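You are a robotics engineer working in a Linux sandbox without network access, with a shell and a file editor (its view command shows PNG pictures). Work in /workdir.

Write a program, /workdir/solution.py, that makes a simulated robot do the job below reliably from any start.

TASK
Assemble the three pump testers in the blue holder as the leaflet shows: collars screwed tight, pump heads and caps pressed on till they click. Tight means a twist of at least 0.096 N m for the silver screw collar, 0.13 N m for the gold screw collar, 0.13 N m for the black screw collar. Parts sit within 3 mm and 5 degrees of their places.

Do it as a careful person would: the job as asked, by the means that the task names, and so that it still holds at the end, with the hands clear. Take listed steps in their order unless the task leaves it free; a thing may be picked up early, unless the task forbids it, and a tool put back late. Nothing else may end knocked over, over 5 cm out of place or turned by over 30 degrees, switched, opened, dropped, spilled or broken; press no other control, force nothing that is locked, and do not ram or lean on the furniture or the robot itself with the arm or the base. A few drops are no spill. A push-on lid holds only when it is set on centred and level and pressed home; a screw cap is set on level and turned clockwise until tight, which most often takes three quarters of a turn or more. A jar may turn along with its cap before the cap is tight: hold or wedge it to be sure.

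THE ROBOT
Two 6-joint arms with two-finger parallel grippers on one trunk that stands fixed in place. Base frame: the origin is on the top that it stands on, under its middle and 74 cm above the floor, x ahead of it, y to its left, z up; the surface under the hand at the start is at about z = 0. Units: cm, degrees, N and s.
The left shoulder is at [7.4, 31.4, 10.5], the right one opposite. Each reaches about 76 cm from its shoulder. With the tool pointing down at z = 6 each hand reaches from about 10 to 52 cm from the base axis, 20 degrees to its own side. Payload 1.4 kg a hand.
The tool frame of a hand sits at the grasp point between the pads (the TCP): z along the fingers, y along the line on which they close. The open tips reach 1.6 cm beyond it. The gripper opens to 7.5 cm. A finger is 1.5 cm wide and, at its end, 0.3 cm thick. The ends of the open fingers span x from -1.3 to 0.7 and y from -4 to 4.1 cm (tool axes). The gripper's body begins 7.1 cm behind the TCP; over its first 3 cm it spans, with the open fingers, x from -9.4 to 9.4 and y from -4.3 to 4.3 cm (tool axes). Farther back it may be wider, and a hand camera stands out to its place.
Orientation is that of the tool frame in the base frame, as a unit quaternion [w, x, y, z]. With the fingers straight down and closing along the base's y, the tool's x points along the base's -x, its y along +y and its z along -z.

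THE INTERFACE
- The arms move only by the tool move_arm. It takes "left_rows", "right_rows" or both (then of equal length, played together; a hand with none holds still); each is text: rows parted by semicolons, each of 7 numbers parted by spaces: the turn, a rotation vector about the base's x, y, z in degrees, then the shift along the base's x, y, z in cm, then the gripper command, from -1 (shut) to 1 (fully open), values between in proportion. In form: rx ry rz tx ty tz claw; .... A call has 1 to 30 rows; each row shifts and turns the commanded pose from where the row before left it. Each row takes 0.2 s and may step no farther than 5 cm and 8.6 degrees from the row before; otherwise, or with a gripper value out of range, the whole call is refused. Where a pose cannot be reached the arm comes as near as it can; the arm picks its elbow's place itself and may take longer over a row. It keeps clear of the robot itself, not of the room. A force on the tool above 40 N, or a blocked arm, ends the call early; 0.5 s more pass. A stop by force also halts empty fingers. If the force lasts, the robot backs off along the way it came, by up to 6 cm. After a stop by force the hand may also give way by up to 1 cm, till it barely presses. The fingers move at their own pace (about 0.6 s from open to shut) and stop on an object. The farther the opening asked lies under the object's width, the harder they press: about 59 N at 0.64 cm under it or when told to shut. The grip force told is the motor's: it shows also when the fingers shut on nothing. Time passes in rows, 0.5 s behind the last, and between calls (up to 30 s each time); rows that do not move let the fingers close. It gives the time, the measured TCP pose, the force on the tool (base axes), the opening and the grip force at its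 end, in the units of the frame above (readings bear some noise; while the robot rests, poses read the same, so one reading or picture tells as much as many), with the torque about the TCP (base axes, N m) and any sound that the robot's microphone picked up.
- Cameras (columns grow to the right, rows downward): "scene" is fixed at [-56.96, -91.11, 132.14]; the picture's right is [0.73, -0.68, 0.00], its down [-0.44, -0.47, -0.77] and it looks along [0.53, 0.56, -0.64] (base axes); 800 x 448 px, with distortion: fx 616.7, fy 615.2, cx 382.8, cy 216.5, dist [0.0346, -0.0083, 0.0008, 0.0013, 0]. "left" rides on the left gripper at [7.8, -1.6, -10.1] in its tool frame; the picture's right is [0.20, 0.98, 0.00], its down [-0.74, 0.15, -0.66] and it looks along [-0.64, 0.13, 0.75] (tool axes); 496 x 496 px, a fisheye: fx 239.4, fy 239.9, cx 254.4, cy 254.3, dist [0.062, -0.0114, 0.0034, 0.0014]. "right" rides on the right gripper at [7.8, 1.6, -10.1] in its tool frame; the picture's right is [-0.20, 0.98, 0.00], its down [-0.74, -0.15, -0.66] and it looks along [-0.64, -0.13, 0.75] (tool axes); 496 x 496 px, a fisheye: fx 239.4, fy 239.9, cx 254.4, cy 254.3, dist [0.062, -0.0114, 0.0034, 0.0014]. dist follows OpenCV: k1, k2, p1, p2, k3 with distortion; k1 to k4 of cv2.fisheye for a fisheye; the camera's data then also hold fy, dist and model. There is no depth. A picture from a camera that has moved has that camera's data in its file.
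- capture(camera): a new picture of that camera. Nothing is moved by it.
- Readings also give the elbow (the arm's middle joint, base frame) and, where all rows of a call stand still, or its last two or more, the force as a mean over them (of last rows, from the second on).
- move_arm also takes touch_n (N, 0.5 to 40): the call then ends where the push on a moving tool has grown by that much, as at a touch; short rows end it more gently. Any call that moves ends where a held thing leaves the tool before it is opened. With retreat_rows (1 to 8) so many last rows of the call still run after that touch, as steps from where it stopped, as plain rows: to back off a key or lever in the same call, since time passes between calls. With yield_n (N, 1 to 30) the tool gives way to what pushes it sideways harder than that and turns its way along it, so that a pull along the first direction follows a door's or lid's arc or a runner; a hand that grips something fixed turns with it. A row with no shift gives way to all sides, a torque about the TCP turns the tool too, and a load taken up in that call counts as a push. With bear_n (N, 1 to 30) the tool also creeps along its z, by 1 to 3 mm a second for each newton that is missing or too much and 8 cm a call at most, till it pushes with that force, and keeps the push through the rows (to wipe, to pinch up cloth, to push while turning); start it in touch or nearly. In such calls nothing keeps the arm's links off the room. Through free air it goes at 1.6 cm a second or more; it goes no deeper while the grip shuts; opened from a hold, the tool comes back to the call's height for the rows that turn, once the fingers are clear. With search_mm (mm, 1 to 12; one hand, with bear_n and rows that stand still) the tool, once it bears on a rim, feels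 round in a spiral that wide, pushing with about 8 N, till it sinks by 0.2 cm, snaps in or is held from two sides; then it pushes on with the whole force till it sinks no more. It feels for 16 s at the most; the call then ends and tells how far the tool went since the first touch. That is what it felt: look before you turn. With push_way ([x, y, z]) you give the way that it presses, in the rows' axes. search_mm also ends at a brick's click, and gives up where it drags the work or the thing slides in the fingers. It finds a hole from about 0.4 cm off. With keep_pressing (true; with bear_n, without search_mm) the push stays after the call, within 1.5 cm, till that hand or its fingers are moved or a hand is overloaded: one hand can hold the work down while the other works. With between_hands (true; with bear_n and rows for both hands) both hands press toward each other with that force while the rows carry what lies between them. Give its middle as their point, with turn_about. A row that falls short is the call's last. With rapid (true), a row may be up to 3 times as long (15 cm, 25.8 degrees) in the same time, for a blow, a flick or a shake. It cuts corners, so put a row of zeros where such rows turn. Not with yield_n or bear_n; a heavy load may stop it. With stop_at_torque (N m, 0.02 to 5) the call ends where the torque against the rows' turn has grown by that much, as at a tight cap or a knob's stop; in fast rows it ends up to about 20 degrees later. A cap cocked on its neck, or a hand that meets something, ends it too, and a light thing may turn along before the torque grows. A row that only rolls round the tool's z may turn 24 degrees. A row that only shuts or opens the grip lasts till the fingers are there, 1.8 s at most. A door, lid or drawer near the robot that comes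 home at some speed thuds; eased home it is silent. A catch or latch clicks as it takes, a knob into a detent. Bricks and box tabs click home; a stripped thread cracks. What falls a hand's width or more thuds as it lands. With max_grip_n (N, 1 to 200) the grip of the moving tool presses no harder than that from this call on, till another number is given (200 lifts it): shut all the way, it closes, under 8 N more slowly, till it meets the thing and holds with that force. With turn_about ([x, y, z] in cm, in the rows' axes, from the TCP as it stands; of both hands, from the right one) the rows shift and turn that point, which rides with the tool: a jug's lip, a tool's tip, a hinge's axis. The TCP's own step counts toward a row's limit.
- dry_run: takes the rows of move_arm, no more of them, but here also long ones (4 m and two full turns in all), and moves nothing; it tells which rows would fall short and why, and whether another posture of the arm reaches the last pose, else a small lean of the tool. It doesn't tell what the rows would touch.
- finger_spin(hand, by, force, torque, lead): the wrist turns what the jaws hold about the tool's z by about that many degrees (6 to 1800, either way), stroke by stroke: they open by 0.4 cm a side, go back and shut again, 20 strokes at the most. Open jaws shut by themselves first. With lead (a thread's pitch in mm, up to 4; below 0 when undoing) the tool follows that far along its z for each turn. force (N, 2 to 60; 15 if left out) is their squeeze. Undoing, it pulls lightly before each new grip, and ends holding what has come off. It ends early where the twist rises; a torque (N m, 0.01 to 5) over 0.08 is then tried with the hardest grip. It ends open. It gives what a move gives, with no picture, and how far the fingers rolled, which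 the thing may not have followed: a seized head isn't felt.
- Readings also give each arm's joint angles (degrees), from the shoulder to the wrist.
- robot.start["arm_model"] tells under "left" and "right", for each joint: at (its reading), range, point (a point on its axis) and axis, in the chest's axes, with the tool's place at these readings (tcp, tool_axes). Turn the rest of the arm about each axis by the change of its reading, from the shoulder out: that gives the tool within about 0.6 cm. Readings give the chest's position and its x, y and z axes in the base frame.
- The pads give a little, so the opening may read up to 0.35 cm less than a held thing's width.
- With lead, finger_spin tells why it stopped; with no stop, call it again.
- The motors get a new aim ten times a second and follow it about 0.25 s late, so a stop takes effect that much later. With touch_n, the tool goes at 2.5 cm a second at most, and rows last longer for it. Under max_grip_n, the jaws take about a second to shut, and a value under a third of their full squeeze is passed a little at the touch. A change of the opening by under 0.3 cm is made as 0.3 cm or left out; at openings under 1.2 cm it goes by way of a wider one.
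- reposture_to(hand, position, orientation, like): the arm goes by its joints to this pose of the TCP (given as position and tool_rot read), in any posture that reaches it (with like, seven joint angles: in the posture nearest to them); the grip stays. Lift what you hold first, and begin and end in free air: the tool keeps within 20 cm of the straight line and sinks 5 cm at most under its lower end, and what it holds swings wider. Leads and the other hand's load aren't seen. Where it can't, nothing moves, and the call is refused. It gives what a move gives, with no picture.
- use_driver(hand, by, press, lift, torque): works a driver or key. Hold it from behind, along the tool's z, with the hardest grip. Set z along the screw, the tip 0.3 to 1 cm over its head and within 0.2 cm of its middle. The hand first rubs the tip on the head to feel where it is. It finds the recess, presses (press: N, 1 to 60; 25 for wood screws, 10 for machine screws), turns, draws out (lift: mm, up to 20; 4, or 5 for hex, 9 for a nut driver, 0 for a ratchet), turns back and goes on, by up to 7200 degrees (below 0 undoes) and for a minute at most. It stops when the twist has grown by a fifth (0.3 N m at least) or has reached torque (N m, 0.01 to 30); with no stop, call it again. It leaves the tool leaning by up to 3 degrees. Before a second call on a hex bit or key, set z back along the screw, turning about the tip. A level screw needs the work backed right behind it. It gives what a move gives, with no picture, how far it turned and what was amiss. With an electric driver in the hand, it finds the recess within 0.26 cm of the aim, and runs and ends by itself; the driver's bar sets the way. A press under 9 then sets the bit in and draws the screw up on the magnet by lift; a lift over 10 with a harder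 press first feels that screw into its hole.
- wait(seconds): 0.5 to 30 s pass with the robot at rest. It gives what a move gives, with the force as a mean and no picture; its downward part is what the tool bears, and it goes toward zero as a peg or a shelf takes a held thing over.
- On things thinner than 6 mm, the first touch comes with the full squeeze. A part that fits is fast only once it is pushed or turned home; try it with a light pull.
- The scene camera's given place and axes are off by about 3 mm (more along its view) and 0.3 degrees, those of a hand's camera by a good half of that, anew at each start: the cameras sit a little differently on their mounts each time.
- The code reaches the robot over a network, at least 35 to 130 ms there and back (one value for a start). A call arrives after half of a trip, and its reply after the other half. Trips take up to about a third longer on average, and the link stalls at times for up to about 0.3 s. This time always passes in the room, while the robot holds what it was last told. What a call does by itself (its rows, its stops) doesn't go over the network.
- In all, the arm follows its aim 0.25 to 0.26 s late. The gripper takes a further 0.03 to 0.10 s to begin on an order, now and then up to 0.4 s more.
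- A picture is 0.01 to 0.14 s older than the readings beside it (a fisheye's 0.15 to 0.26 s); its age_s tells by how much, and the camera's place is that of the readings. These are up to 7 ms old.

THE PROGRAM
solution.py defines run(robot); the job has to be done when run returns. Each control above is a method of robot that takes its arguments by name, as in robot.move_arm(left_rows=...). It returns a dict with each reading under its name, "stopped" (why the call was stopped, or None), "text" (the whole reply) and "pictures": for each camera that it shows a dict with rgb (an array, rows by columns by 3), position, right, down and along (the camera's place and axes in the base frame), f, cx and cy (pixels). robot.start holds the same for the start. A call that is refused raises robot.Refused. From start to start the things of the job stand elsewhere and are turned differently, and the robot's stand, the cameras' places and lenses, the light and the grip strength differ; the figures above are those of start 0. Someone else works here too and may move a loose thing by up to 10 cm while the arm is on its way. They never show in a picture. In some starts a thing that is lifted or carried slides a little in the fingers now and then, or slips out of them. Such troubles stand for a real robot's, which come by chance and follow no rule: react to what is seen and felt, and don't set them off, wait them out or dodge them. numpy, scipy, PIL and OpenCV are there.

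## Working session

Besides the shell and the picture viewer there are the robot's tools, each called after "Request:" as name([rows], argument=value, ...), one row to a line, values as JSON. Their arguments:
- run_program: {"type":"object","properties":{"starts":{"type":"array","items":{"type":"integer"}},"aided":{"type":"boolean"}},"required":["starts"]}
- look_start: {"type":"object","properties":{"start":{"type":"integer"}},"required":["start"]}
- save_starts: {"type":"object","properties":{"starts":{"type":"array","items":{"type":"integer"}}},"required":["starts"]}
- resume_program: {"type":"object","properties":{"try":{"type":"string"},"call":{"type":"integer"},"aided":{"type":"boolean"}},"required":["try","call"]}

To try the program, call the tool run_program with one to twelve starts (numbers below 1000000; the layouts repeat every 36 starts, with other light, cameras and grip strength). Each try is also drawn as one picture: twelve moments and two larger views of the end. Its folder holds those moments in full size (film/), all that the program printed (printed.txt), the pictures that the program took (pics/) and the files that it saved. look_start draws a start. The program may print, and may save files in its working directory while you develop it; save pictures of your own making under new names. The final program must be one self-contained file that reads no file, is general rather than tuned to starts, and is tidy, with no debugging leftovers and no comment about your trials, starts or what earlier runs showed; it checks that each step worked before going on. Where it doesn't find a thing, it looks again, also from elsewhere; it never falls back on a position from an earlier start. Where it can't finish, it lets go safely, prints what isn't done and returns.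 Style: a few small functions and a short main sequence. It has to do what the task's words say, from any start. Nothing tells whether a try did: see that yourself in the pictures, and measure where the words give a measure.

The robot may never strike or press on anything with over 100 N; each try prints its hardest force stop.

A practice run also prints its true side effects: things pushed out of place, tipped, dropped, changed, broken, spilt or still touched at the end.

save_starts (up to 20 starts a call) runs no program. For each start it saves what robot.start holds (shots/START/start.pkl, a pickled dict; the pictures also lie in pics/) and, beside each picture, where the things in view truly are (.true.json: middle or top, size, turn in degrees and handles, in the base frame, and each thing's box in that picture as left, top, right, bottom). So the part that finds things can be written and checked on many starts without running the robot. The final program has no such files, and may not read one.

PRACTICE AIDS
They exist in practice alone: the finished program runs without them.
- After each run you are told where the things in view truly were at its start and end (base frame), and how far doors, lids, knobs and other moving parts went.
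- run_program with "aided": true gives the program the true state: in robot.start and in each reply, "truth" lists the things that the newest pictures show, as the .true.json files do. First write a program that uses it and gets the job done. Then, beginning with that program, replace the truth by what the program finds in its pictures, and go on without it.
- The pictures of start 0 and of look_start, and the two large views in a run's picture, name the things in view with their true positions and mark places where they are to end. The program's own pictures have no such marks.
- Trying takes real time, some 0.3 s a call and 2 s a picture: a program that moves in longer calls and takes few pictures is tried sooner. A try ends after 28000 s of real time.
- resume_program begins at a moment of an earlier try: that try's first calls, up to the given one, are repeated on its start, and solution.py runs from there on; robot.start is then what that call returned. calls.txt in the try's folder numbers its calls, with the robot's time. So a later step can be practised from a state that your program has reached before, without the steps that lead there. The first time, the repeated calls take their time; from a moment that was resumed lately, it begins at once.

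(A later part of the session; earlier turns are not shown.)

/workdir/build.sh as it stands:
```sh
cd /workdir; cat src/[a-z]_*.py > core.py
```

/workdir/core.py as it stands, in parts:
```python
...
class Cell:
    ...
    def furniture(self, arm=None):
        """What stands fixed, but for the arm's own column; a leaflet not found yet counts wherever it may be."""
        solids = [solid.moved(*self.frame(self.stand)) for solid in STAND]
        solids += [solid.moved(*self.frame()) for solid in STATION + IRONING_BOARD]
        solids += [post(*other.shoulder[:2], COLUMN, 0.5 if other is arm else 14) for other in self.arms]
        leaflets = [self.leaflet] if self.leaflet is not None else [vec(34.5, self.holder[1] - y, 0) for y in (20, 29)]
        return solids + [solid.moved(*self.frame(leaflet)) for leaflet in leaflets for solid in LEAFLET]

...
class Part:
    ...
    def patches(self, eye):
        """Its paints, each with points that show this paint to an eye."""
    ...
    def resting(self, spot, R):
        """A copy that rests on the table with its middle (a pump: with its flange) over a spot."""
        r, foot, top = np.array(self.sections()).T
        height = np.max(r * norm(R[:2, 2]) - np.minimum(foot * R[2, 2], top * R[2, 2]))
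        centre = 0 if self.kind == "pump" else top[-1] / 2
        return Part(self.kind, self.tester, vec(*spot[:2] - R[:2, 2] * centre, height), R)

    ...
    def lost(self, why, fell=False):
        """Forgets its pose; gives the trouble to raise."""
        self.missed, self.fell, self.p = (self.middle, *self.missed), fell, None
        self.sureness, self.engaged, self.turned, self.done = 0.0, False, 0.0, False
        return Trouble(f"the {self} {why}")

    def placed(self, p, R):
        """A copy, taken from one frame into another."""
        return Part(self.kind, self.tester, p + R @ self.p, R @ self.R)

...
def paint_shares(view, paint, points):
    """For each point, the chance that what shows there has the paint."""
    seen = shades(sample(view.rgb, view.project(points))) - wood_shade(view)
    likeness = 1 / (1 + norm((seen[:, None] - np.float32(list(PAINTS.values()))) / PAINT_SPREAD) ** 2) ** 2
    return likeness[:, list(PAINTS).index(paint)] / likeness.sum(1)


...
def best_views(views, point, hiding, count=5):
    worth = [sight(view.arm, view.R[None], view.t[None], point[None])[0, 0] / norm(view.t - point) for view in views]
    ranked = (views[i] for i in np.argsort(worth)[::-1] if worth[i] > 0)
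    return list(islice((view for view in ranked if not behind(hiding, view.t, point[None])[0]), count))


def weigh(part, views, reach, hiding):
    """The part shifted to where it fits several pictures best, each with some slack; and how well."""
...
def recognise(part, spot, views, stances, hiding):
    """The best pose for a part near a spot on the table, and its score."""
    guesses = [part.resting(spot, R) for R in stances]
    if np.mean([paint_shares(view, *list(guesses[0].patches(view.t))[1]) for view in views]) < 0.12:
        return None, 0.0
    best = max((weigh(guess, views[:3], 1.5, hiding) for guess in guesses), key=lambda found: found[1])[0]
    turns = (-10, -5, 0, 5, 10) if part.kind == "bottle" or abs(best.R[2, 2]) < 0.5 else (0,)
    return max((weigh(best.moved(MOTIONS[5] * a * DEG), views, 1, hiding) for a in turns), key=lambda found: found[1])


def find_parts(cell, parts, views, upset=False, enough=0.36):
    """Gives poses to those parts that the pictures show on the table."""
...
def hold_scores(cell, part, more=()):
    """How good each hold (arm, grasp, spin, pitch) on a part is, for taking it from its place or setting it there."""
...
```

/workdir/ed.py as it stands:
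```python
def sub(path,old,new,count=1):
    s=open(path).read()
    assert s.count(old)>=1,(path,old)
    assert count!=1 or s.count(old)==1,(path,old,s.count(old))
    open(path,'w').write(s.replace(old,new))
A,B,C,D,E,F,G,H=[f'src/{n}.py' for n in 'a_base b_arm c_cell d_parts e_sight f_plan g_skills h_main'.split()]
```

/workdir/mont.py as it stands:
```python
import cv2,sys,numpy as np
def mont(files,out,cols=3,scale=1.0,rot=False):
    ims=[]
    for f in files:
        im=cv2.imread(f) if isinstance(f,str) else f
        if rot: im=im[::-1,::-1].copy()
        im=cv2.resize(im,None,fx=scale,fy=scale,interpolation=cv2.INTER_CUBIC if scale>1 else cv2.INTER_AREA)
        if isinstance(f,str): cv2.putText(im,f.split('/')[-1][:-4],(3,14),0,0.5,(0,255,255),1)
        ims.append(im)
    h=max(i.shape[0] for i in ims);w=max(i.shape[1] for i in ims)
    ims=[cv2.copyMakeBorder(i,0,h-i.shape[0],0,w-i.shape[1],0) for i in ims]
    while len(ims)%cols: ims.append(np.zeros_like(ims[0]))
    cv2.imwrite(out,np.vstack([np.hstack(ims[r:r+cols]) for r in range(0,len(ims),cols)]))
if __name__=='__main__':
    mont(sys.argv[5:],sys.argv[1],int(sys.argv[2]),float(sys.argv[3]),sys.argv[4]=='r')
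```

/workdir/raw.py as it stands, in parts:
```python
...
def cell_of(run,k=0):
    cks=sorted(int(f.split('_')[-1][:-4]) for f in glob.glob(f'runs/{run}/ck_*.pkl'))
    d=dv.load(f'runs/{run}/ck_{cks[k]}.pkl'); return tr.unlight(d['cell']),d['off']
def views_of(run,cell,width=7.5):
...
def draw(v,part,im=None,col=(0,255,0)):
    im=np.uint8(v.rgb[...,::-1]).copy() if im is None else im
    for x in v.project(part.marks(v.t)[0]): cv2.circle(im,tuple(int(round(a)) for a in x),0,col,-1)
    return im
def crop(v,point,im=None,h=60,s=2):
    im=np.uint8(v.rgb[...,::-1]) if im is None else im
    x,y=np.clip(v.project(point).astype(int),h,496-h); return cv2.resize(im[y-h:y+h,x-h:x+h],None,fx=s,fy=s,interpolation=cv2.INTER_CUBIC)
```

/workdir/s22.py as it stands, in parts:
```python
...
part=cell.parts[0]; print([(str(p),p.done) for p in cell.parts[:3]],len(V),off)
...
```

```bash
cd /workdir && cat src/g_skills.py
```

```text
# ---------------------------------------------------------------- taking a part

SQUEEZE = {"bottle": 35, "pump": 45, "collar": 55, "head": 55, "cap": 15}
FLANGED = ("pump", "collar")
SLIDES = grid(np.arange(-8, 9) * 0.075, (-0.08, 0, 0.08), np.arange(-38, 15) * 0.075)  # along the pads, across them, up
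SLIDE_PROOF = {"bottle": 0.13, "pump": 0.08, "collar": 0.1, "cap": 0.13}  # how much better a slide has to fit a picture


def locate(cell, part, view):
    """Corrects a part's place from a close picture; tells whether the picture shows it."""
    hiding = cell.furniture() + cell.part_solids([part])
    reach = 1.5 if part.on_table else 0.7
    ranges, steps, guesses = [reach * MOTIONS[0], reach * MOTIONS[1]], [25, 25], [part]
    if part.kind == "bottle" or abs(part.R[2, 2]) < 0.5:
        ranges, steps = ranges + [20 * DEG * MOTIONS[5]], steps + [9]
        if part.kind == "head":  # from afar, a lying head looks much the same whichever way it points
            guesses += [part.moved(angle * DEG * MOTIONS[5]) for angle in (-45, 45, 90)]
    seen, score = max((fit(guess, view, ranges, steps, hiding) for guess in guesses), key=lambda found: found[1])
    if score + 0.45 * paint_fit(seen, view, hiding if part.on_table else ()) < 0.36:
        return False
    part.go(seen)
    orient(cell, part, [view])
    return True


def hover(cell, part, move, height):
    """Takes the open fingers over a part; gives the tool's pose for the grasp."""
    p, R = tool_pose(part, move.grasp, move.spin, move.pitch)
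    cell.tried.append((str(part), move.arm, p, R))
    move.arm.opening = move.grasp.width + PLAY
    cell.go(move.arm, p + height * UP, R)
    return p, R


def approach(cell, part, move):
    """Brings the open fingers round a part; gives the picture from just above, and whether it showed the part."""
    arm, height = move.arm, min(part.rise, 5)
    planned = hover(cell, part, move, height)
    view = arm.look()
    if not (seen := locate(cell, part, view)) and part.on_table:
        raise part.lost("is not where it was")
    p, R = tool_pose(part, move.grasp, move.spin, move.pitch)
    if norm(p - planned[0]) > 1.2 or norm(log(R @ planned[1].T)) > 15 * DEG:
        raise Trouble(f"the {part} lies otherwise than thought")
    arm.settle(p + height * UP, R, 0.3, 2)
    arm.settle(p, R, 0.12, 5)
    if norm(arm.miss(p, R)[:3] / vec(0.45, 0.45, 0.8)) > 1:
        raise Trouble(f"the fingers are held up on their way to the {part}")
    return view, seen


def measure_hold(cell, arm, part, before):
    """Sees how a part sits in the fingers; the picture from before the grasp helps to tell the depth."""
    view = arm.look()
    p, R = arm.pose()
    level, across = unit(np.cross(UP, R[:, 1])), R[:, 1]
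    centred = part.moved(sideways(across * ((p - part.middle) @ across)))
    seen, score = fit(centred, view, [sideways(0.45 * level), sideways(0.12 * across)], (13, 3), cell.furniture())
    seen = seen if score > 0.12 else centred
    along = (seen.p - centred.p) @ level
    slopes = [ray @ level / ray[2] for ray in p + R @ GRIP - [before.t, view.t]]
    best, up = np.linalg.lstsq([[1, -slopes[0]], [1, -slopes[1]], [0, 0.75]], [0, along, 0], rcond=None)[0]
    part.go(seen.moved(sideways((best - along) * level + up * UP)))
    arm.hold(part)


def pick(cell, part, move):
    """Grips a part and lifts it clear."""
    arm, rise = move.arm, part.rise
    view, seen = approach(cell, part, move)
    across = tool_pose(part, move.grasp, move.spin, move.pitch)[1][:, 1]
    arm.grip(0, SQUEEZE[part.kind])
    if part.kind in FLANGED and part.R[2, 2] > 0.9 and not (part.engaged or move.grasp.roll) and arm.width > move.grasp.width:
        arm.grip(move.grasp.width + PLAY)  # they are on its flange, so it stands higher up the line of sight than thought
        part.go(part.moved(sideways(0.4 * (view.t - part.p) / (view.t - part.p)[2])))
        arm.settle(*tool_pose(part, move.grasp, move.spin, move.pitch), 0.12, 3)
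        arm.grip(0, SQUEEZE[part.kind])
    if not -0.5 < arm.width - move.grasp.width < (0.45 if part.engaged or move.grasp.roll else 0.2):
        raise Trouble(f"the fingers do not hold the {part}") if seen else part.lost("is gone", fell=True)
    if not part.engaged:
        part.go(part.moved(np.r_[0, 0, 0, np.cross(across, arm.pose()[1][:, 1])]))
        measure_hold(cell, arm, part, view)
        arm.lift(rise)


def has_slid(cell, arm, refit=False):
    """Sees whether the part has slid or swung in the fingers, and notes it if so. They hide too much of a head."""
    if (part := arm.part).kind == "head":
        return False
    view, (p, R), hiding = arm.look(), arm.pose(), cell.part_solids([part])
    shifts = SLIDES @ [unit(np.cross(UP, R[:, 1])), R[:, 1], UP]
    scores = edge_fit(part, view, shifts @ MOTIONS[:3], hiding) - 0.1 * np.minimum(norm(shifts), 1) ** 2
    seen, gain = part.moved(sideways(shifts[scores.argmax()])), scores.max() - scores[norm(shifts) < 0.25].max()
    slid = gain > SLIDE_PROOF[part.kind] and (part.kind != "bottle" or norm(seen.p - part.p) > 0.45)
    if scores.max() < 0.2:
        tilts = np.arange(-50, 51, 2.5)[:, None] * DEG * R[:, 1]
        swings = np.c_[(exp(tilts) - np.eye(3)) @ (part.middle - p - R @ GRIP), tilts]
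        swings = np.vstack([swings + z * MOTIONS[2] for z in np.arange(-1.2, 0.7, 0.1)])
        if (scores := edge_fit(part, view, swings, hiding)).max() > 0.3:
            seen, slid = part.moved(swings[scores.argmax()]), True
    if slid or refit and scores.max() > 0.2:
        part.go(seen)
        arm.hold(part)
    return slid


# ---------------------------------------------------------------- seating a part

REST = {"bottle": 0, "pump": 0, "collar": 0.6, "head": 0.1, "cap": 0.1}  # above its seat, before it is fastened
OVERHANG = {"bottle": 0.08, "collar": -0.08, "head": 0.07, "cap": 0.22}  # toward the camera, beyond where it seems to be
OFFSETS = 0.04 * grid(range(-30, 31), range(-20, 21)).reshape(61, 41, 2)  # of a seat from where it is seen: along, across
FIRM_SQUEEZE = 36
SCREWING_SQUEEZE = 21  # the fingers slip before the thread can come to harm


def as_seen(cell, view, part):
    """A part that is fixed to the holder, moved to where a picture shows the holder to be."""
    nudge, edges = fit_holder(cell, view, np.repeat([0.3 * DEG, 0.2], 3))
    Rc, t = nudged(view, nudge * (len(edges) > 25))
    return Part(part.kind, part.tester, view.t + view.R @ Rc.T @ (part.p - t), part.R)


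def stack_lean(cell, view, goal, seen):
    """How the parts below a goal lean in their pocket: the shift for each cm above the holder."""
    leans = grid(*[np.linspace(-4, 4, 33) * DEG] * 2, [0])
    turns, pivot = np.cross(UP, leans), seen.p + (HOLDER_TOP - goal.p[2]) * UP
    scores = -0.02 * (norm(leans) / (2 * DEG)) ** 2
    for part in cell.parts:
        if part.tester is goal.tester and part.done:
            shifted = part.placed(seen.p - goal.p, np.eye(3))
            motions = np.c_[np.cross(turns, shifted.middle - pivot), turns]
            scores += edge_fit(shifted, view, motions, cell.furniture() + cell.part_solids([part]))
    return leans[scores.argmax()]


def carry(cell, arm, goal):
    """Takes the held part over a goal; gives the goal, spun to suit the hold."""
    for _ in range(3):
        score, spun = placing(cell, arm, goal)
        if score <= 0:
            raise Trouble(f"no room to put the {goal} down as it is held")
        cell.go(arm, *arm.bringing(spun, goal.rise))
        if not has_slid(cell, arm, refit=goal.kind == "bottle"):
            return spun
    raise Trouble(f"the {goal} does not stay still in the fingers")


def height_over(arm, goal):
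    return (arm.part.p - goal.p)[2]


def lower(arm, goal, floor, steps=(0.6,)):
    """Lowers the held part over a goal till it rests on something or gets to a floor; gives its height."""
    for step in steps:
        height, before = height_over(arm, goal), np.inf
        while floor < height < before - 0.25:
            arm.line(*arm.bringing(goal, max(height - step, floor - step / 2)), 0.25, 0, FADE[4:])
            height, before = height_over(arm, goal), height
    return height


def hand_axes(arm, goal):
    """The level directions, over a goal, toward the hand's camera and along the line on which the fingers close."""
    closing = arm.bringing(goal)[1][:, 1]
    return np.array([np.cross(UP, closing), closing])


def beside(arm, goal, along, across):
    return goal.moved(sideways(vec(along, across) @ hand_axes(arm, goal)))


def room_over(cell, arm, goal, height):
    p, R = arm.bringing(goal, height)
    return hold_room(cell, arm, goal, p[None], R[None], arm.width, 0.5)[0]


def touch_down(cell, arm, goal):
    """Sets the held part on the ledge beside the opening; gives by how much it lands higher than thought."""
    (aside, height), errors = goal.ledge(), []
    way = max((1, -1), key=lambda way: room_over(cell, arm, beside(arm, goal, 0, way * aside), height))
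    for more in (0, 0.35, -0.35):
        spot = beside(arm, goal, 0, way * (aside + more))
        arm.settle(*arm.bringing(spot, height + 0.9), 0.15, 3)
        errors.append(lower(arm, spot, height - 1, (0.6, 1)) - height)
        arm.line(*arm.bringing(spot, height + max(errors[-1], 0) + 0.6), fade=[0])
        if errors[-1] > -0.5:
            break
    return max(errors) * (abs(max(errors)) < 1)


def gauge(cell, arm, goal):
    """The goal as it is seen from close by and felt. An error in height shows one along the line of sight."""
    height, axes = goal.ledge()[1], hand_axes(arm, goal)
    arm.settle(*arm.bringing(goal, height + 0.9), 0.3, 2)
    view = arm.look()
    seen = as_seen(cell, view, goal)
    lean = axes @ stack_lean(cell, view, goal, seen) * (goal.p[2] + height - HOLDER_TOP)
    seen = beside(arm, seen, *lean * vec(0.45, 1.15))
    error, ray = touch_down(cell, arm, seen), view.t - arm.part.p
    along = 0.75 * np.clip(ray @ axes[0] / max(ray[2], 1), -0.8, 0.8) * np.clip(error, -0.6, 0.6)
    seen = beside(arm, seen.moved(sideways(error * UP)), along - OVERHANG[goal.kind], 0.07 * (goal.kind == "collar"))
    arm.line(*arm.bringing(seen, height + 0.6), fade=[0])
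    return seen


def peck(arm, goal, gate, drop):
    """Lowers the held part gently from just above an edge; gives how far it gets past."""
    arm.settle(*arm.bringing(goal, gate + 0.25 + min(drop, 2) / 3), 0.1, 2)
    return gate - lower(arm, goal, gate - 0.7 * drop)


def coax(arm, goal, gate, drop):
    """Bears lightly on a part that sticks, and nudges it about; gives the last aim, and how far it is past the edge."""
    for nudge in (0, 0), (0.17, 0), (-0.17, 0), (0, 0.17), (0, -0.17):
        aim = beside(arm, goal, *nudge)
        arm.line(*arm.bringing(aim, height_over(arm, goal) - 0.4), 0.25, 2.5, FADE[4:])
        if (depth := gate - height_over(arm, goal) - 0.08) > drop / 2:
            break
    return aim, depth


def offset(arm, goal):
    return hand_axes(arm, goal) @ (arm.part.p - goal.p)


def passing(at, play):
    """For each offset that a seat may have, the chance that a part gets past its edge at a given offset."""
    return 0.9 / (1 + (norm(OFFSETS - at) / play) ** 4)


def feel_in(cell, arm, goal, belief, gate, drop, play):
    """Gets the held part past an edge; gives the goal as it was felt, or None.

    Each try goes where the seat is likeliest to be, and its outcome updates the belief about the seat's offset.
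    """
    stalls, drift = [0.0], np.zeros(2)
    for k in range(18):
        spot = OFFSETS.reshape(-1, 2)[cv2.GaussianBlur(belief, (0, 0), 15 * play).argmax()]
        aim, usual = beside(arm, goal, *spot - drift), np.median(stalls)
        stalls.append(depth := peck(arm, aim, gate, drop))
        at = offset(arm, goal)
        outcome, drift = (1 - passing(at, play)) * (1 - 0.7 * passing(spot, play)), np.clip(drift + 0.4 * (at - spot), -0.3, 0.3)
        if abs(depth) <= drop / 2 and not -0.2 < depth - usual < 0.12 and goal.kind != "pump":
            outcome = 0.5 + passing(at, 1.5 * play) if depth > usual and k else outcome
            aim, depth = coax(arm, aim, gate, drop)
        if goal.kind != "collar" and (depth > drop / 2 or k % 4 == 1) and has_slid(cell, arm) or depth < -drop / 2:
            break
        belief *= passing(offset(arm, goal), play) if depth > drop / 2 else outcome
        if depth > drop / 2:
            return aim
        arm.line(*arm.bringing(aim, gate + 0.25 + min(drop, 2) / 3), fade=[0])
    return None


def goes_in(cell, arm, goal):
    """Lowers the held part into its seat; tells whether it has come to rest there."""
    rest, seen = REST[goal.kind], gauge(cell, arm, goal) if goal.kind != "pump" else None
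    belief = (1 + norm(OFFSETS / vec(0.33 if goal.kind == "cap" else 0.24, 0.2)) ** 2) ** -2.0
    for gate in goal.gates():
        if goal.kind == "pump":
            arm.settle(*arm.bringing(goal, gate[0] + 0.9), 0.3, 2)
            seen = as_seen(cell, arm.look(), goal)
        if not (felt := feel_in(cell, arm, seen, belief, *gate)):
            return False
    if lower(arm, felt, rest - 0.8) > rest + 0.45:
        arm.line(*arm.bringing(felt, rest), 0.5, 8)
    return (-0.09 if goal.kind == "head" else -0.6) < height_over(arm, felt) - rest < 0.9  # a head sinks deeper beside its stem


def insert(cell, arm, goal):
    """Takes the held part to a seat and puts it in, starting afresh from above if it does not go."""
    for _ in range(4 if goal.kind == "pump" else 2):
        spun = carry(cell, arm, goal)
        cell.tried.append((str(goal), arm, *arm.bringing(spun)))
        arm.grip(0, max(SQUEEZE[goal.kind], FIRM_SQUEEZE))
        if goes_in(cell, arm, spun):
            return
        arm.lift(goal.rise - height_over(arm, goal))
    if goal.kind == "head" and arm.part.fell:  # its two ends look alike, so it may have landed the other way up
        arm.part.go(arm.part.moved(np.r_[0, 0, 0, np.pi * arm.part.R[:, 0]]))
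        arm.hold(arm.part)
    raise Trouble(f"the {goal} does not go in")


def press(arm, part):
    """Pushes the gripped part down harder and harder, as far as the posture allows, till it clicks."""
    arm.grip(0, max(SQUEEZE[part.kind], FIRM_SQUEEZE))
    (p, R), most = arm.pose(), arm.strength(arm.joints()[None], arm.width)[0]
    for force in PRESSES:
        if arm.clicked or force > most or norm(arm.force) > 36 or arm.push(vec(*p[:2], arm.pose()[0][2]), R, force):
            break
    if not arm.clicked:
        raise Trouble(f"the {part} does not click")


def stroke(arm, axis, p, R, start, end, twist):
    """Turns the gripped collar clockwise; gives the angle reached, and whether the collar withstands the twist."""
    angle, width, firm, wary = start, arm.width, 0, 0
    while angle > end + DEG and firm < 3 and arm.width > width - 0.3:
        ahead = max(angle - (4 if wary else 20) * DEG, end)
        arm.orbit(axis, p, R, angle, ahead, 2.5)
        angle, lag = ahead, (arm.aim - arm.motors - arm.bias)[5] * STIFFNESS[5]
        wary = 6 if min(lag, arm.moment[2]) > 0.17 else max(wary - 1, 0)
        firm += min(lag, arm.moment[2]) > twist
    return angle, firm >= 2


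def screw(cell, arm, collar):
    """Turns the gripped collar, stroke by stroke, till it is tight; a stop that comes early is tried again."""
    (p, R), axis, width = arm.pose(), collar.p, collar.tester.collar
    angles = np.arange(-240, 241, 5) * DEG
    T = turn(2, angles)
    blocked = angles[hold_room(cell, arm, collar, axis + T @ (p - axis), T @ R, width, 0.6) < 0.4]
    last, first = blocked[blocked < 0].max() + 5 * DEG, blocked[blocked > 0].min() - 5 * DEG
    start, stops, limit = 0.0, 0, collar.turned + 1300 * DEG
    while collar.turned < limit and first - last > 30 * DEG:
        arm.grip(0, SCREWING_SQUEEZE + np.clip(collar.turned - 14.5, 0, 6))
        if not -0.5 < arm.width - width < 0.45:
            raise Trouble(f"the fingers do not hold the {collar}")
        end, tight = stroke(arm, axis, p, R, start, last, 0.1 + 1.4 * collar.tester.twist)
        sunk = 0.3 / (2 * np.pi) * np.diff(np.minimum(collar.turned + vec(0, start - end), 4 * np.pi))[0]
        collar.turned, p, stops = collar.turned + start - end, p - sunk * UP, tight * (stops + 1)
        if stops > (0 if collar.turned > 650 * DEG else 2):
            return
        arm.push(*arm.pose(), 0)
        arm.grip(width + PLAY)
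        arm.orbit(axis, p, R, end, start := first)
        arm.settle(axis + turn(2, first) @ (p - axis), turn(2, first) @ R, 0.12, 3)
    collar.turned = 0.0
    raise Trouble(f"the {collar} does not get tight")


def release(arm, height):
    """Eases off, opens the fingers (wider if the arm may drift) and draws them up."""
    p, R = arm.pose()
    arm.push(p, R, 0)
    arm.grip(min(max(arm.width, 1) + PLAY * (2.5 if arm.adrift else 1), FULL_OPENING))
    if arm.adrift:
        arm.regain()
        arm.line(p, R)
    arm.lift(height)


def shows(cell, part, arm=None, tries=4):
    """Whether a part shows at its place in the holder or the rack, if need be from other sides."""
    for k in range(tries):
        if k or arm is None:
            move = direct_move(cell, part)
            hover(cell, part, move, min(part.rise, 4))
            arm = move.arm
        view = arm.look()
        ranges, hiding = [0.6 * MOTIONS[2], sideways(0.2 * view.R[:, 0])], cell.furniture() + cell.part_solids([part])
        seen, score = fit(as_seen(cell, view, part), view, ranges, (13, 5), hiding)
        if score > 0.26 and score + 0.45 * paint_fit(seen, view) > 0.37:
            return True
    return False


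def seat(cell, arm, part):
    """Brings the gripped part to its seat and fastens it there."""
    goal, arm.clicked = part.seated(cell), False
    if not part.engaged:
        insert(cell, arm, goal)
    arm.part, part.engaged = None, True
    if part.kind == "collar":
        screw(cell, arm, part)
    elif part.kind in PRESSED:
        press(arm, part)
    part.go(goal)
    part.done, cell.leeway = True, LEEWAY
    release(arm, min(part.rise, 4))
    if part.kind not in PRESSED and not shows(cell, part, arm):
        raise part.lost("does not show at its seat", fell=True)


def set_down(cell, arm, spot):
    """Stands or lays the held part on the table, or hangs a pump back in its rack."""
    part = arm.part
    if spot.on_table:
        spot = carry(cell, arm, spot)
        arm.settle(*arm.bringing(spot, 0.6), 0.15, 3)
        lower(arm, spot, -1.5)
        spot = part.resting(part.middle, spot.R)
    else:
        insert(cell, arm, spot)
    release(arm, 4)
    part.go(spot)
```

```bash
cd /workdir && cp -r src src_old13 && cat raw.py s22.py dv.py aid.py db.py chk.py q5.py; ls runs | tail -40; ls runs/042_start1025 | head
```

```text
"""views of an unaided run, with the cell of an aided run of the same start"""
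import db,json,dv,tr,glob,cv2
from db import *
np.set_printoptions(precision=2,suppress=True,linewidth=200)
def cell_of(run,k=0):
    cks=sorted(int(f.split('_')[-1][:-4]) for f in glob.glob(f'runs/{run}/ck_*.pkl'))
    d=dv.load(f'runs/{run}/ck_{cks[k]}.pkl'); return tr.unlight(d['cell']),d['off']
def views_of(run,cell,width=7.5):
    out=[]
    files=sorted((f for f in glob.glob(f'runs/{run}/pics/*.png') if '/000_' not in f),key=lambda f:int(f.split('/')[-1].split('_')[0]))
    calls=[int(l.split()[0]) for l in open(f'runs/{run}/calls.txt') if 'capture' in l]
    for f,n in zip(files,calls):
        j=json.load(open(f[:-3]+'json')); j['rgb']=cv2.imread(f)[...,::-1]; v=View(j); arm=cell.arms['right' in f]
        R=v.R@arm.mount[1].T; p=v.t-R@arm.mount[0]
        v.arm,v.motors,v.width,v.edges,v.n,v.file=arm,inverse(arm.nominal,p,R),width,[],n,f
        v.R,v.t=arm.camera(v.motors,arm.calibration); out.append(v)
    return out
def draw(v,part,im=None,col=(0,255,0)):
    im=np.uint8(v.rgb[...,::-1]).copy() if im is None else im
    for x in v.project(part.marks(v.t)[0]): cv2.circle(im,tuple(int(round(a)) for a in x),0,col,-1)
    return im
def crop(v,point,im=None,h=60,s=2):
    im=np.uint8(v.rgb[...,::-1]) if im is None else im
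    x,y=np.clip(v.project(point).astype(int),h,496-h); return cv2.resize(im[y-h:y+h,x-h:x+h],None,fx=s,fy=s,interpolation=cv2.INTER_CUBIC)
from raw import *
import mont
cell,off=cell_of('043_start1025',-1); V=[v for v in views_of('042_start1025',cell,4.2) if v.n>230]
part=cell.parts[0]; print([(str(p),p.done) for p in cell.parts[:3]],len(V),off)
part.lost('x',True); spot=vec(21.4,-14.4,1.5)-off
known=cell.furniture()+cell.part_solids([part])
for k in (5,8,13,len(V)):
    vs=V[:k]; odd=odd_spots(cell,vs,known); ps=painted_spots(cell,part,vs,known)
    print(k,'odd',np.sort(norm((odd-spot)[:,:2]))[:2],'paint',norm((ps-spot)[:,:2]))
    near=best_views(vs,vec(*spot[:2],1.3),known)
    for s in [spot]+[s for s in (*odd,*ps) if norm((s-spot)[:2])<3]:
        g,sc=recognise(part,s,near,part.stances(True),[])
        print('   ',s,len(near),sc,None if g is None else (g.middle,g.R[:,2]))
mont.mont([crop(v,spot,draw(v,g) if g else None) for v in near]+[crop(v,spot) for v in near],'v/a.png',5)
if g: print(hold_scores(cell,g).max((2,3)))
"""dev helpers: spy on the robot, checkpoints"""
import pickle, io, time, os, numpy as np
class Spy:
    def __init__(s, robot):
        s.robot=robot; s.start=robot.start; s.Refused=robot.Refused; s.n=0; s.log=[]; s.truth={}; s.clock=0; s.say=print
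        s.note(robot.start)
    def note(s,r):
        t=r.get('truth')
        if t:
            for x in (t['things'] if isinstance(t,dict) else t): s.truth[x['name']]=dict(x,n=s.n)
        if 'clock' in r: s.clock=r['clock']
    def __getattr__(s,name):
        if name.startswith('__'): raise AttributeError(name)
        f=getattr(s.robot,name)
        def call(**k):
            r=f(**k); s.n+=1; s.note(r)
            s.log.append(dict(n=s.n,name=name,args=k,r={a:b for a,b in r.items() if a!='pictures'}))
            if name=='dry_run': 'every row' in r['text'] or s.say('  dry',r['text'][:110])
            elif name!='capture':
                odd=[l for l in r['text'].split('\n') if l.strip() and not l.startswith(('left_','right_','chest','clock')) and 'joints allow' not in l and not l.startswith('stops so far')]
                if odd or r['stopped']: s.say('  !!','|'.join(odd),'| stopped:',r['stopped'])
            return r
        return call
class P(pickle.Pickler):
    def persistent_id(s,o): return 'robot' if isinstance(o,Spy) else None
    def reducer_override(s,o):
        if isinstance(o,np.ndarray) and o.dtype==np.float32 and o.ndim==3 and o.shape[2]==3 and o.shape[0]>400:
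            import cv2
            return unpng,(cv2.imencode('.png',o.astype(np.uint8))[1].tobytes(),)
        return NotImplemented
def unpng(b):
    import cv2
    return cv2.imdecode(np.frombuffer(b,np.uint8),1).astype(np.float32)
def save(obj,path):
    with open(path,'wb') as f: P(f).dump(obj)
def load(path,robot=None):
    class U(pickle.Unpickler):
        def persistent_load(s,i): return robot
    with open(path,'rb') as f: return U(f).load()
def checkpoint(cell,name,**extra):
    r=cell.robot
    save(dict(cell=cell,n=r.n,truth=r.truth,**extra),f'ck_{name}.pkl')
    print(f'CHECKPOINT {name} call {r.n} clock {r.clock}',flush=True)
def restore(path,robot):
    d=load(path,robot); robot.n=d['n']; robot.truth=d['truth']; return d
def dump(robot): pickle.dump(robot.log,open('log.pkl','wb'))
from core import *
NAMES={}
for t in TESTERS:
    NAMES.update({('bottle',t):f'{t.bottle} tester bottle',('pump',t):f'{t.pump} dip tube pump',('collar',t):f'{t.colour} screw collar',('head',t):f'{t.colour} pump head',('cap',t):f'{t.colour} rimmed cap'})
def name(part): return NAMES[part.kind,part.tester]
def true_holder(T): return next(vec(*T[n]['centre'][:2],0)-vec(6.4,t.rack_y,0) for t in TESTERS if (n:=t.pump+' dip tube pump') in T)
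def regauge(cell,T):
    h=true_holder(T); d=h[:2]-cell.holder[:2]
    cell.holder[:2]+=d
    for a in cell.arms: a.calibration[22:24]+=d
    for v in cell.views: v.R,v.t=v.arm.camera(v.motors,v.arm.calibration)
def set_part(part,x,capyaw=None):
    c=np.array(x['centre'],float); part.R=turn(2,x['yaw']*DEG); part.p=vec(c[0],c[1],0)
    if part.kind=='pump': part.p[2]=RACK_TOP
    if part.kind=='bottle': part.R=part.R@turn(2,np.pi/2)
    if part.kind=='cap':
        part.R=turn(2,x['yaw']*DEG if capyaw is None else capyaw)@turn(1,np.pi/2); part.p=vec(c[0],c[1],part.sections()[0][0])-2.5*part.R[:,2]
def fill(cell,T):
    cell.parts=[Part(k,t) for k in KINDS for t in TESTERS]
    for p in cell.parts:
        if name(p) in T: set_part(p,T[name(p)])
    if 'tester leaflet' in T:
        x=T['tester leaflet']; yaw=(x['yaw']+90)*DEG
        cell.leaflet=vec(x['centre'][0]-9.6*np.cos(yaw),x['centre'][1]-9.6*np.sin(yaw),yaw)
    cell.unexplored=[]
"""load the recorded shots of a traced run"""
import pickle,cv2,glob
from ov import *
import tr as _tr
import importlib,core
def load(run,callers=None):
    out=[]
    files=sorted((f for f in glob.glob(f'runs/{run}/pics/*.png') if '/000_' not in f),key=lambda f:int(f.split('/')[-1].split('_')[0]))
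    S=pickle.load(open(f'runs/{run}/shots.pkl','rb')); files=files[len(files)-len(S):]
    for s,f in zip(S,files):
        assert f.endswith(s['arm']+'.png'); f=[f]
        if callers and s['caller'] not in callers: continue
        s['cell']=cell=_tr.unlight(s['cell']); v=View.__new__(View); v.__dict__.update(s['view']); del v.n
        v.arm=cell.arms[s['arm']=='right']; s['file']=f[0]; s['v']=v; s['run']=run
        s['p']=cell.parts[s['part']] if s['part'] is not None else None
        out.append(s)
    return out
def pix(s):
    v=s['v']; v.rgb=cv2.imread(s['file'])[...,::-1].astype(np.float32); v.field=v.wood=None; return v
def tpos(s,part=None):
    x=s['truth'].get(aid.name(part or s['p'])); return np.array(x['centre'])-s['off'],x
import pickle,sys,glob,numpy as np
Z={'serum tester bottle':4.7,'foundation tester bottle':5.2,'cleanser tester bottle':5.9,'short dip tube pump':6.5,'medium dip tube pump':6.95,'long dip tube pump':7.65,
'silver screw collar':8.4,'gold screw collar':9.4,'black screw collar':10.8,'silver pump head':11.4,'gold pump head':12.4,'black pump head':13.8,'silver rimmed cap':10.4,'gold rimmed cap':11.4,'black rimmed cap':12.8}
for d in sorted(glob.glob(f'runs/{sys.argv[1]}_*')):
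    T={}
    for x in pickle.load(open(d+'/log.pkl','rb')):
        t=x['r'].get('truth')
        if t:
            for y in (t['things'] if isinstance(t,dict) else t): T[y['name']]=dict(y,n=x['n'])
    print(d,' '.join(f"{T[k]['centre'][2]-z:+.2f}/{T[k]['tilt']}" for k,z in Z.items()))
"""regression of find_parts on recorded explorations"""
import db,sys,time,importlib.util
from db import *
import core
np.set_printoptions(precision=2,suppress=True,linewidth=200)
for run in sys.argv[1:]:
    S=db.load(run); n=[k for k,s in enumerate(S) if s['caller'] in('approach',)]; n=n[0] if n else len(S)-1
    ex=[s for s in S[:n] if s['caller'] in('calibrate_arm','survey')]
    cell=S[n]['cell']; views=[]
    for s in ex:
        v=db.pix(s); v.arm=cell.arms[s['arm']=='right']; v.R,v.t=v.arm.camera(v.motors,v.arm.calibration); views.append(v)
    if '41' in run: views=views[:25]
    parts=[p for p in cell.parts if p.kind!='pump']
    for p in parts: p.p=None
    rec={}
    ls=core.linear_sum_assignment
    def spy(s,maximize): rec['s']=s; rec['a']=ls(s,maximize=True); return rec['a']
    core.linear_sum_assignment=spy
    t=time.time(); core.find_parts(cell,parts,views); core.linear_sum_assignment=ls
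    s=rec['s']; rest=np.delete(s,rec['a'][1],1)
    out=[]
    for i,j in zip(*rec['a']):
        p=parts[i]; x=S[n]['truth'].get(aid.name(p)); e=-1 if p.p is None or not x else core.norm(np.array(x['centre'])-S[n]['off']-p.middle)
        out.append(f'{s[i,j]:.2f}/{rest[i].max() if rest.size else 0:.2f}'+(f'({p} ERR {e:.1f})' if not 0<=e<0.9 else ''))
    print(run,len(views),f'{time.time()-t:.0f}s',*out,flush=True)
038_start63
038_start64
038_start65
038_start66
038_start68
038_start69
038_start70
038_start71
038_start93
038_start98
039_start98
040_start98
041_start103
041_start107
041_start108
041_start109
041_start110
041_start112
041_start113
041_start114
041_start115
041_start116
041_start129
041_start134
042_start1011
042_start1017
042_start1018
042_start1019
042_start1020
042_start1021
042_start1022
042_start1023
042_start1024
042_start1025
042_start1026
042_start1027
043_start1011
043_start1020
043_start1022
043_start1025
calls.txt
film
film.png
pics
printed.txt
solution.py
```

```bash
cd /workdir && cat > /tmp/e.py <<'EOF'
from ed import *
sub(E,'''    guesses = [part.resting(spot, R) for R in stances]
    if np.mean([paint_shares(view, *list(guesses[0].patches(view.t))[1]) for view in views]) < 0.12:
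        return None, 0.0
    best = max((weigh(guess, views[:3], 1.5, hiding) for guess in guesses), key=lambda found: found[1])[0]
''','''    guesses = [part.resting(spot, R) for R in stances]
    if max(np.mean([paint_shares(view, *list(guess.patches(view.t))[1]) for view in views]) for guess in guesses[::3]) < 0.12:
        return None, 0.0
    reaches = [3 if part.kind in ("bottle", "pump") and guess.R[2, 2] < 0.5 else 1.5 for guess in guesses]
    best = max((weigh(guess, views[:3], reach, hiding) for guess, reach in zip(guesses, reaches)), key=lambda found: found[1])[0]
''')
EOF
python3 /tmp/e.py 2>&1 || (cp /tmp/e.py ./_e.py && python3 _e.py); sh build.sh; time python3 s22.py
```

```text
[('serum bottle', False), ('foundation bottle', True), ('cleanser bottle', True)] 39 [ 0.02 -0.25  0.  ]
5 odd [2.35 2.65] paint [1.6]
    [ 21.38 -14.15   1.5 ] 3 0.7909143707488597 (array([ 21.38, -13.9 ,   1.5 ]), array([0., 1., 0.]))
    [ 21.25 -16.5    0.3 ] 3 0.8470502525351409 (array([ 21.5, -14. ,   1.5]), array([0., 1., 0.]))
    [ 21.25 -11.5    0.3 ] 3 0.8470502525351409 (array([ 21.5, -14. ,   1.5]), array([0., 1., 0.]))
    [ 21.5  -15.75   2.5 ] 3 0.8470502525351409 (array([ 21.5, -14. ,   1.5]), array([0., 1., 0.]))
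8 odd [2.6  2.65] paint [1.6]
    [ 21.38 -14.15   1.5 ] 5 0.8132968911335093 (array([ 21.38, -13.9 ,   1.5 ]), array([0., 1., 0.]))
    [ 21.25 -16.75   0.3 ] 5 0.8262955900555071 (array([ 21.5, -14. ,   1.5]), array([0., 1., 0.]))
    [ 21.25 -11.5    0.3 ] 5 0.8262955900555071 (array([ 21.5, -14. ,   1.5]), array([0., 1., 0.]))
    [ 21.5  -15.75   2.5 ] 5 0.8262955900555071 (array([ 21.5, -14. ,   1.5]), array([0., 1., 0.]))
13 odd [2.6  2.65] paint [1.6  1.41]
    [ 21.38 -14.15   1.5 ] 5 0.8132968911335093 (array([ 21.38, -13.9 ,   1.5 ]), array([0., 1., 0.]))
    [ 21.25 -16.75   0.3 ] 5 0.8262955900555071 (array([ 21.5, -14. ,   1.5]), array([0., 1., 0.]))
    [ 21.25 -11.5    0.3 ] 5 0.8262955900555071 (array([ 21.5, -14. ,   1.5]), array([0., 1., 0.]))
    [ 21.5  -15.75   2.5 ] 5 0.8262955900555071 (array([ 21.5, -14. ,   1.5]), array([0., 1., 0.]))
    [ 21.5  -12.75   2.5 ] 5 0.8262955900555071 (array([ 21.5, -14. ,   1.5]), array([0., 1., 0.]))
39 odd [2.6  2.65] paint [1.6  1.41]
    [ 21.38 -14.15   1.5 ] 5 0.8132968911335093 (array([ 21.38, -13.9 ,   1.5 ]), array([0., 1., 0.]))
    [ 21.25 -16.75   0.3 ] 5 0.8262955900555071 (array([ 21.5, -14. ,   1.5]), array([0., 1., 0.]))
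    [ 21.25 -11.5    0.3 ] 5 0.8262955900555071 (array([ 21.5, -14. ,   1.5]), array([0., 1., 0.]))
    [ 21.5  -15.75   2.5 ] 5 0.8262955900555071 (array([ 21.5, -14. ,   1.5]), array([0., 1., 0.]))
    [ 21.5  -12.75   2.5 ] 5 0.8262955900555071 (array([ 21.5, -14. ,   1.5]), array([0., 1., 0.]))
[[1.   0.85]
 [1.   0.85]]
real	0m18.905s
user	0m17.844s
sys	0m1.291s
```

```bash
cd /workdir && cat runs/042_start1020/printed.txt | cut -c1-200 | head -30; sed -n '125,200p' runs/042_start1020/calls.txt | cut -c1-130
```

```text
Trying again: the serum bottle slipped out of the fingers.
Trying again: the fingers do not hold the serum bottle.
Trying again: the serum bottle lies otherwise than thought.
Trying again: the serum bottle is not where it was.
Stopping: there is no way to take hold of the serum bottle.
Not done: serum bottle, serum pump, foundation pump, cleanser pump, serum collar, foundation collar, cleanser collar, serum head, foundation head, cleanser head, serum cap, foundation cap, cleanser ca
125 178.2 s dry_run
126 181.4 s move_arm
127 182.6 s wait
128 182.7 s capture
129 185.3 s move_arm
130 188.8 s move_arm
131 190.7 s move_arm
132 191.8 s wait
133 191.9 s capture
134 194.0 s move_arm
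135 194.3 s dry_run
136 198.7 s move_arm
137 199.5 s move_arm
138 200.8 s move_arm
139 203.2 s move_arm
140 205.6 s move_arm
141 207.4 s move_arm
142 207.9 s dry_run
143 209.8 s move_arm
144 210.9 s wait
145 211.0 s capture
146 211.2 s dry_run
147 216.0 s move_arm
148 217.2 s wait
149 217.3 s capture
150 217.5 s dry_run
151 219.0 s move_arm
152 220.1 s wait
153 220.3 s capture
154 220.5 s dry_run
155 225.1 s move_arm
156 226.2 s wait
157 226.3 s capture
158 226.5 s dry_run
159 231.0 s move_arm
160 232.1 s wait
161 232.2 s capture
162 232.4 s dry_run
163 235.2 s move_arm
164 236.3 s wait
165 236.5 s capture
166 236.7 s dry_run
167 238.7 s move_arm
168 239.8 s wait
169 240.0 s capture
170 240.2 s dry_run
171 242.0 s move_arm
172 243.1 s wait
173 243.3 s capture
174 245.0 s dry_run
175 246.6 s move_arm
176 247.7 s wait
177 247.9 s capture
178 248.1 s dry_run
179 250.4 s move_arm
180 251.5 s wait
181 251.7 s capture
182 251.9 s dry_run
183 253.6 s move_arm
184 254.7 s wait
185 254.8 s capture
186 255.1 s dry_run
187 256.9 s move_arm
188 258.1 s wait
189 258.2 s capture
190 258.5 s dry_run
191 260.3 s move_arm
192 261.5 s wait
193 261.6 s capture
194 262.0 s dry_run
195 265.6 s move_arm
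196 266.7 s wait
197 266.9 s capture
198 267.2 s dry_run
199 271.6 s move_arm
200 272.7 s wait
```

```bash
cd /workdir && cat > s23.py <<'EOF'
from raw import *
import mont
cell,off=cell_of('043_start1020',-1); A=views_of('042_start1020',cell,4.2)
print([v.n for v in A if v.n>120])
print([(str(p),p.done,p.middle) for p in cell.parts[:3]],off)
V=[v for v in A if v.n>142]
part=cell.parts[0]; part.lost('x',True)
for p in cell.parts[1:3]: print(p,p.done,p.middle)
for k in (4,8,13,20):
    part.p=None
    find_parts(cell,[part],V[:k],True)
    print(k,V[k-1].n,None if part.p is None else (part.middle+off,part.R[:,2],part.sureness))
    if part.p is not None: g=part.placed(np.zeros(3),np.eye(3))
near=best_views(V[:20],g.middle,cell.furniture())
mont.mont([crop(v,g.middle,draw(v,g)) for v in near]+[crop(v,g.middle) for v in near],'v/a.png',5)
print(hold_scores(cell,g).max((2,3)))
EOF
time python3 s23.py
```

```text
[124, 128, 133, 145, 149, 153, 157, 161, 165, 169, 173, 177, 181, 185, 189, 193, 197, 201, 205, 211, 215, 219, 223, 227, 231, 235, 240, 244, 248, 254, 258, 262, 266, 270, 274, 278, 282, 286, 290, 294, 298, 302, 306, 310, 314, 320, 324, 328, 334, 339, 344, 348, 369, 385, 390, 394, 419, 427, 431, 436, 441, 446, 460, 469, 473, 485, 490, 495, 500, 511, 516, 520, 524, 528, 532, 536, 540, 544, 548, 552, 556, 560, 564, 568, 572, 576]
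[('serum bottle', True, array([31.92, -3.64,  4.7 ])), ('foundation bottle', True, array([ 31.92, -12.14,   5.2 ])), ('cleanser bottle', False, array([ 25.75, -35.64,   5.3 ]))] [-0.32  0.14  0.  ]
foundation bottle True [ 31.92 -12.14   5.2 ]
cleanser bottle False [ 25.75 -35.64   5.3 ]
4 157 None
8 173 None
13 193 (array([ 36.43, -29.  ,   1.5 ]), array([-0.64, -0.77, -0.  ]), np.float64(0.880901089820153))
20 223 None
[[0.   0.  ]
 [0.6  0.79]]
real	0m11.841s
user	0m10.990s
sys	0m0.799s
```

```bash
cd /workdir && cat >> s23.py <<'EOF'
ims=[cv2.putText(cv2.resize(np.uint8(v.rgb[...,::-1]),(330,330),interpolation=cv2.INTER_AREA),str(v.n),(5,20),0,0.7,(0,0,255),2) for v in A if 120<v.n<194]
mont.mont(ims,'v/b.png',4)
EOF
python3 s23.py >/dev/null
```

```text
(no output)
```

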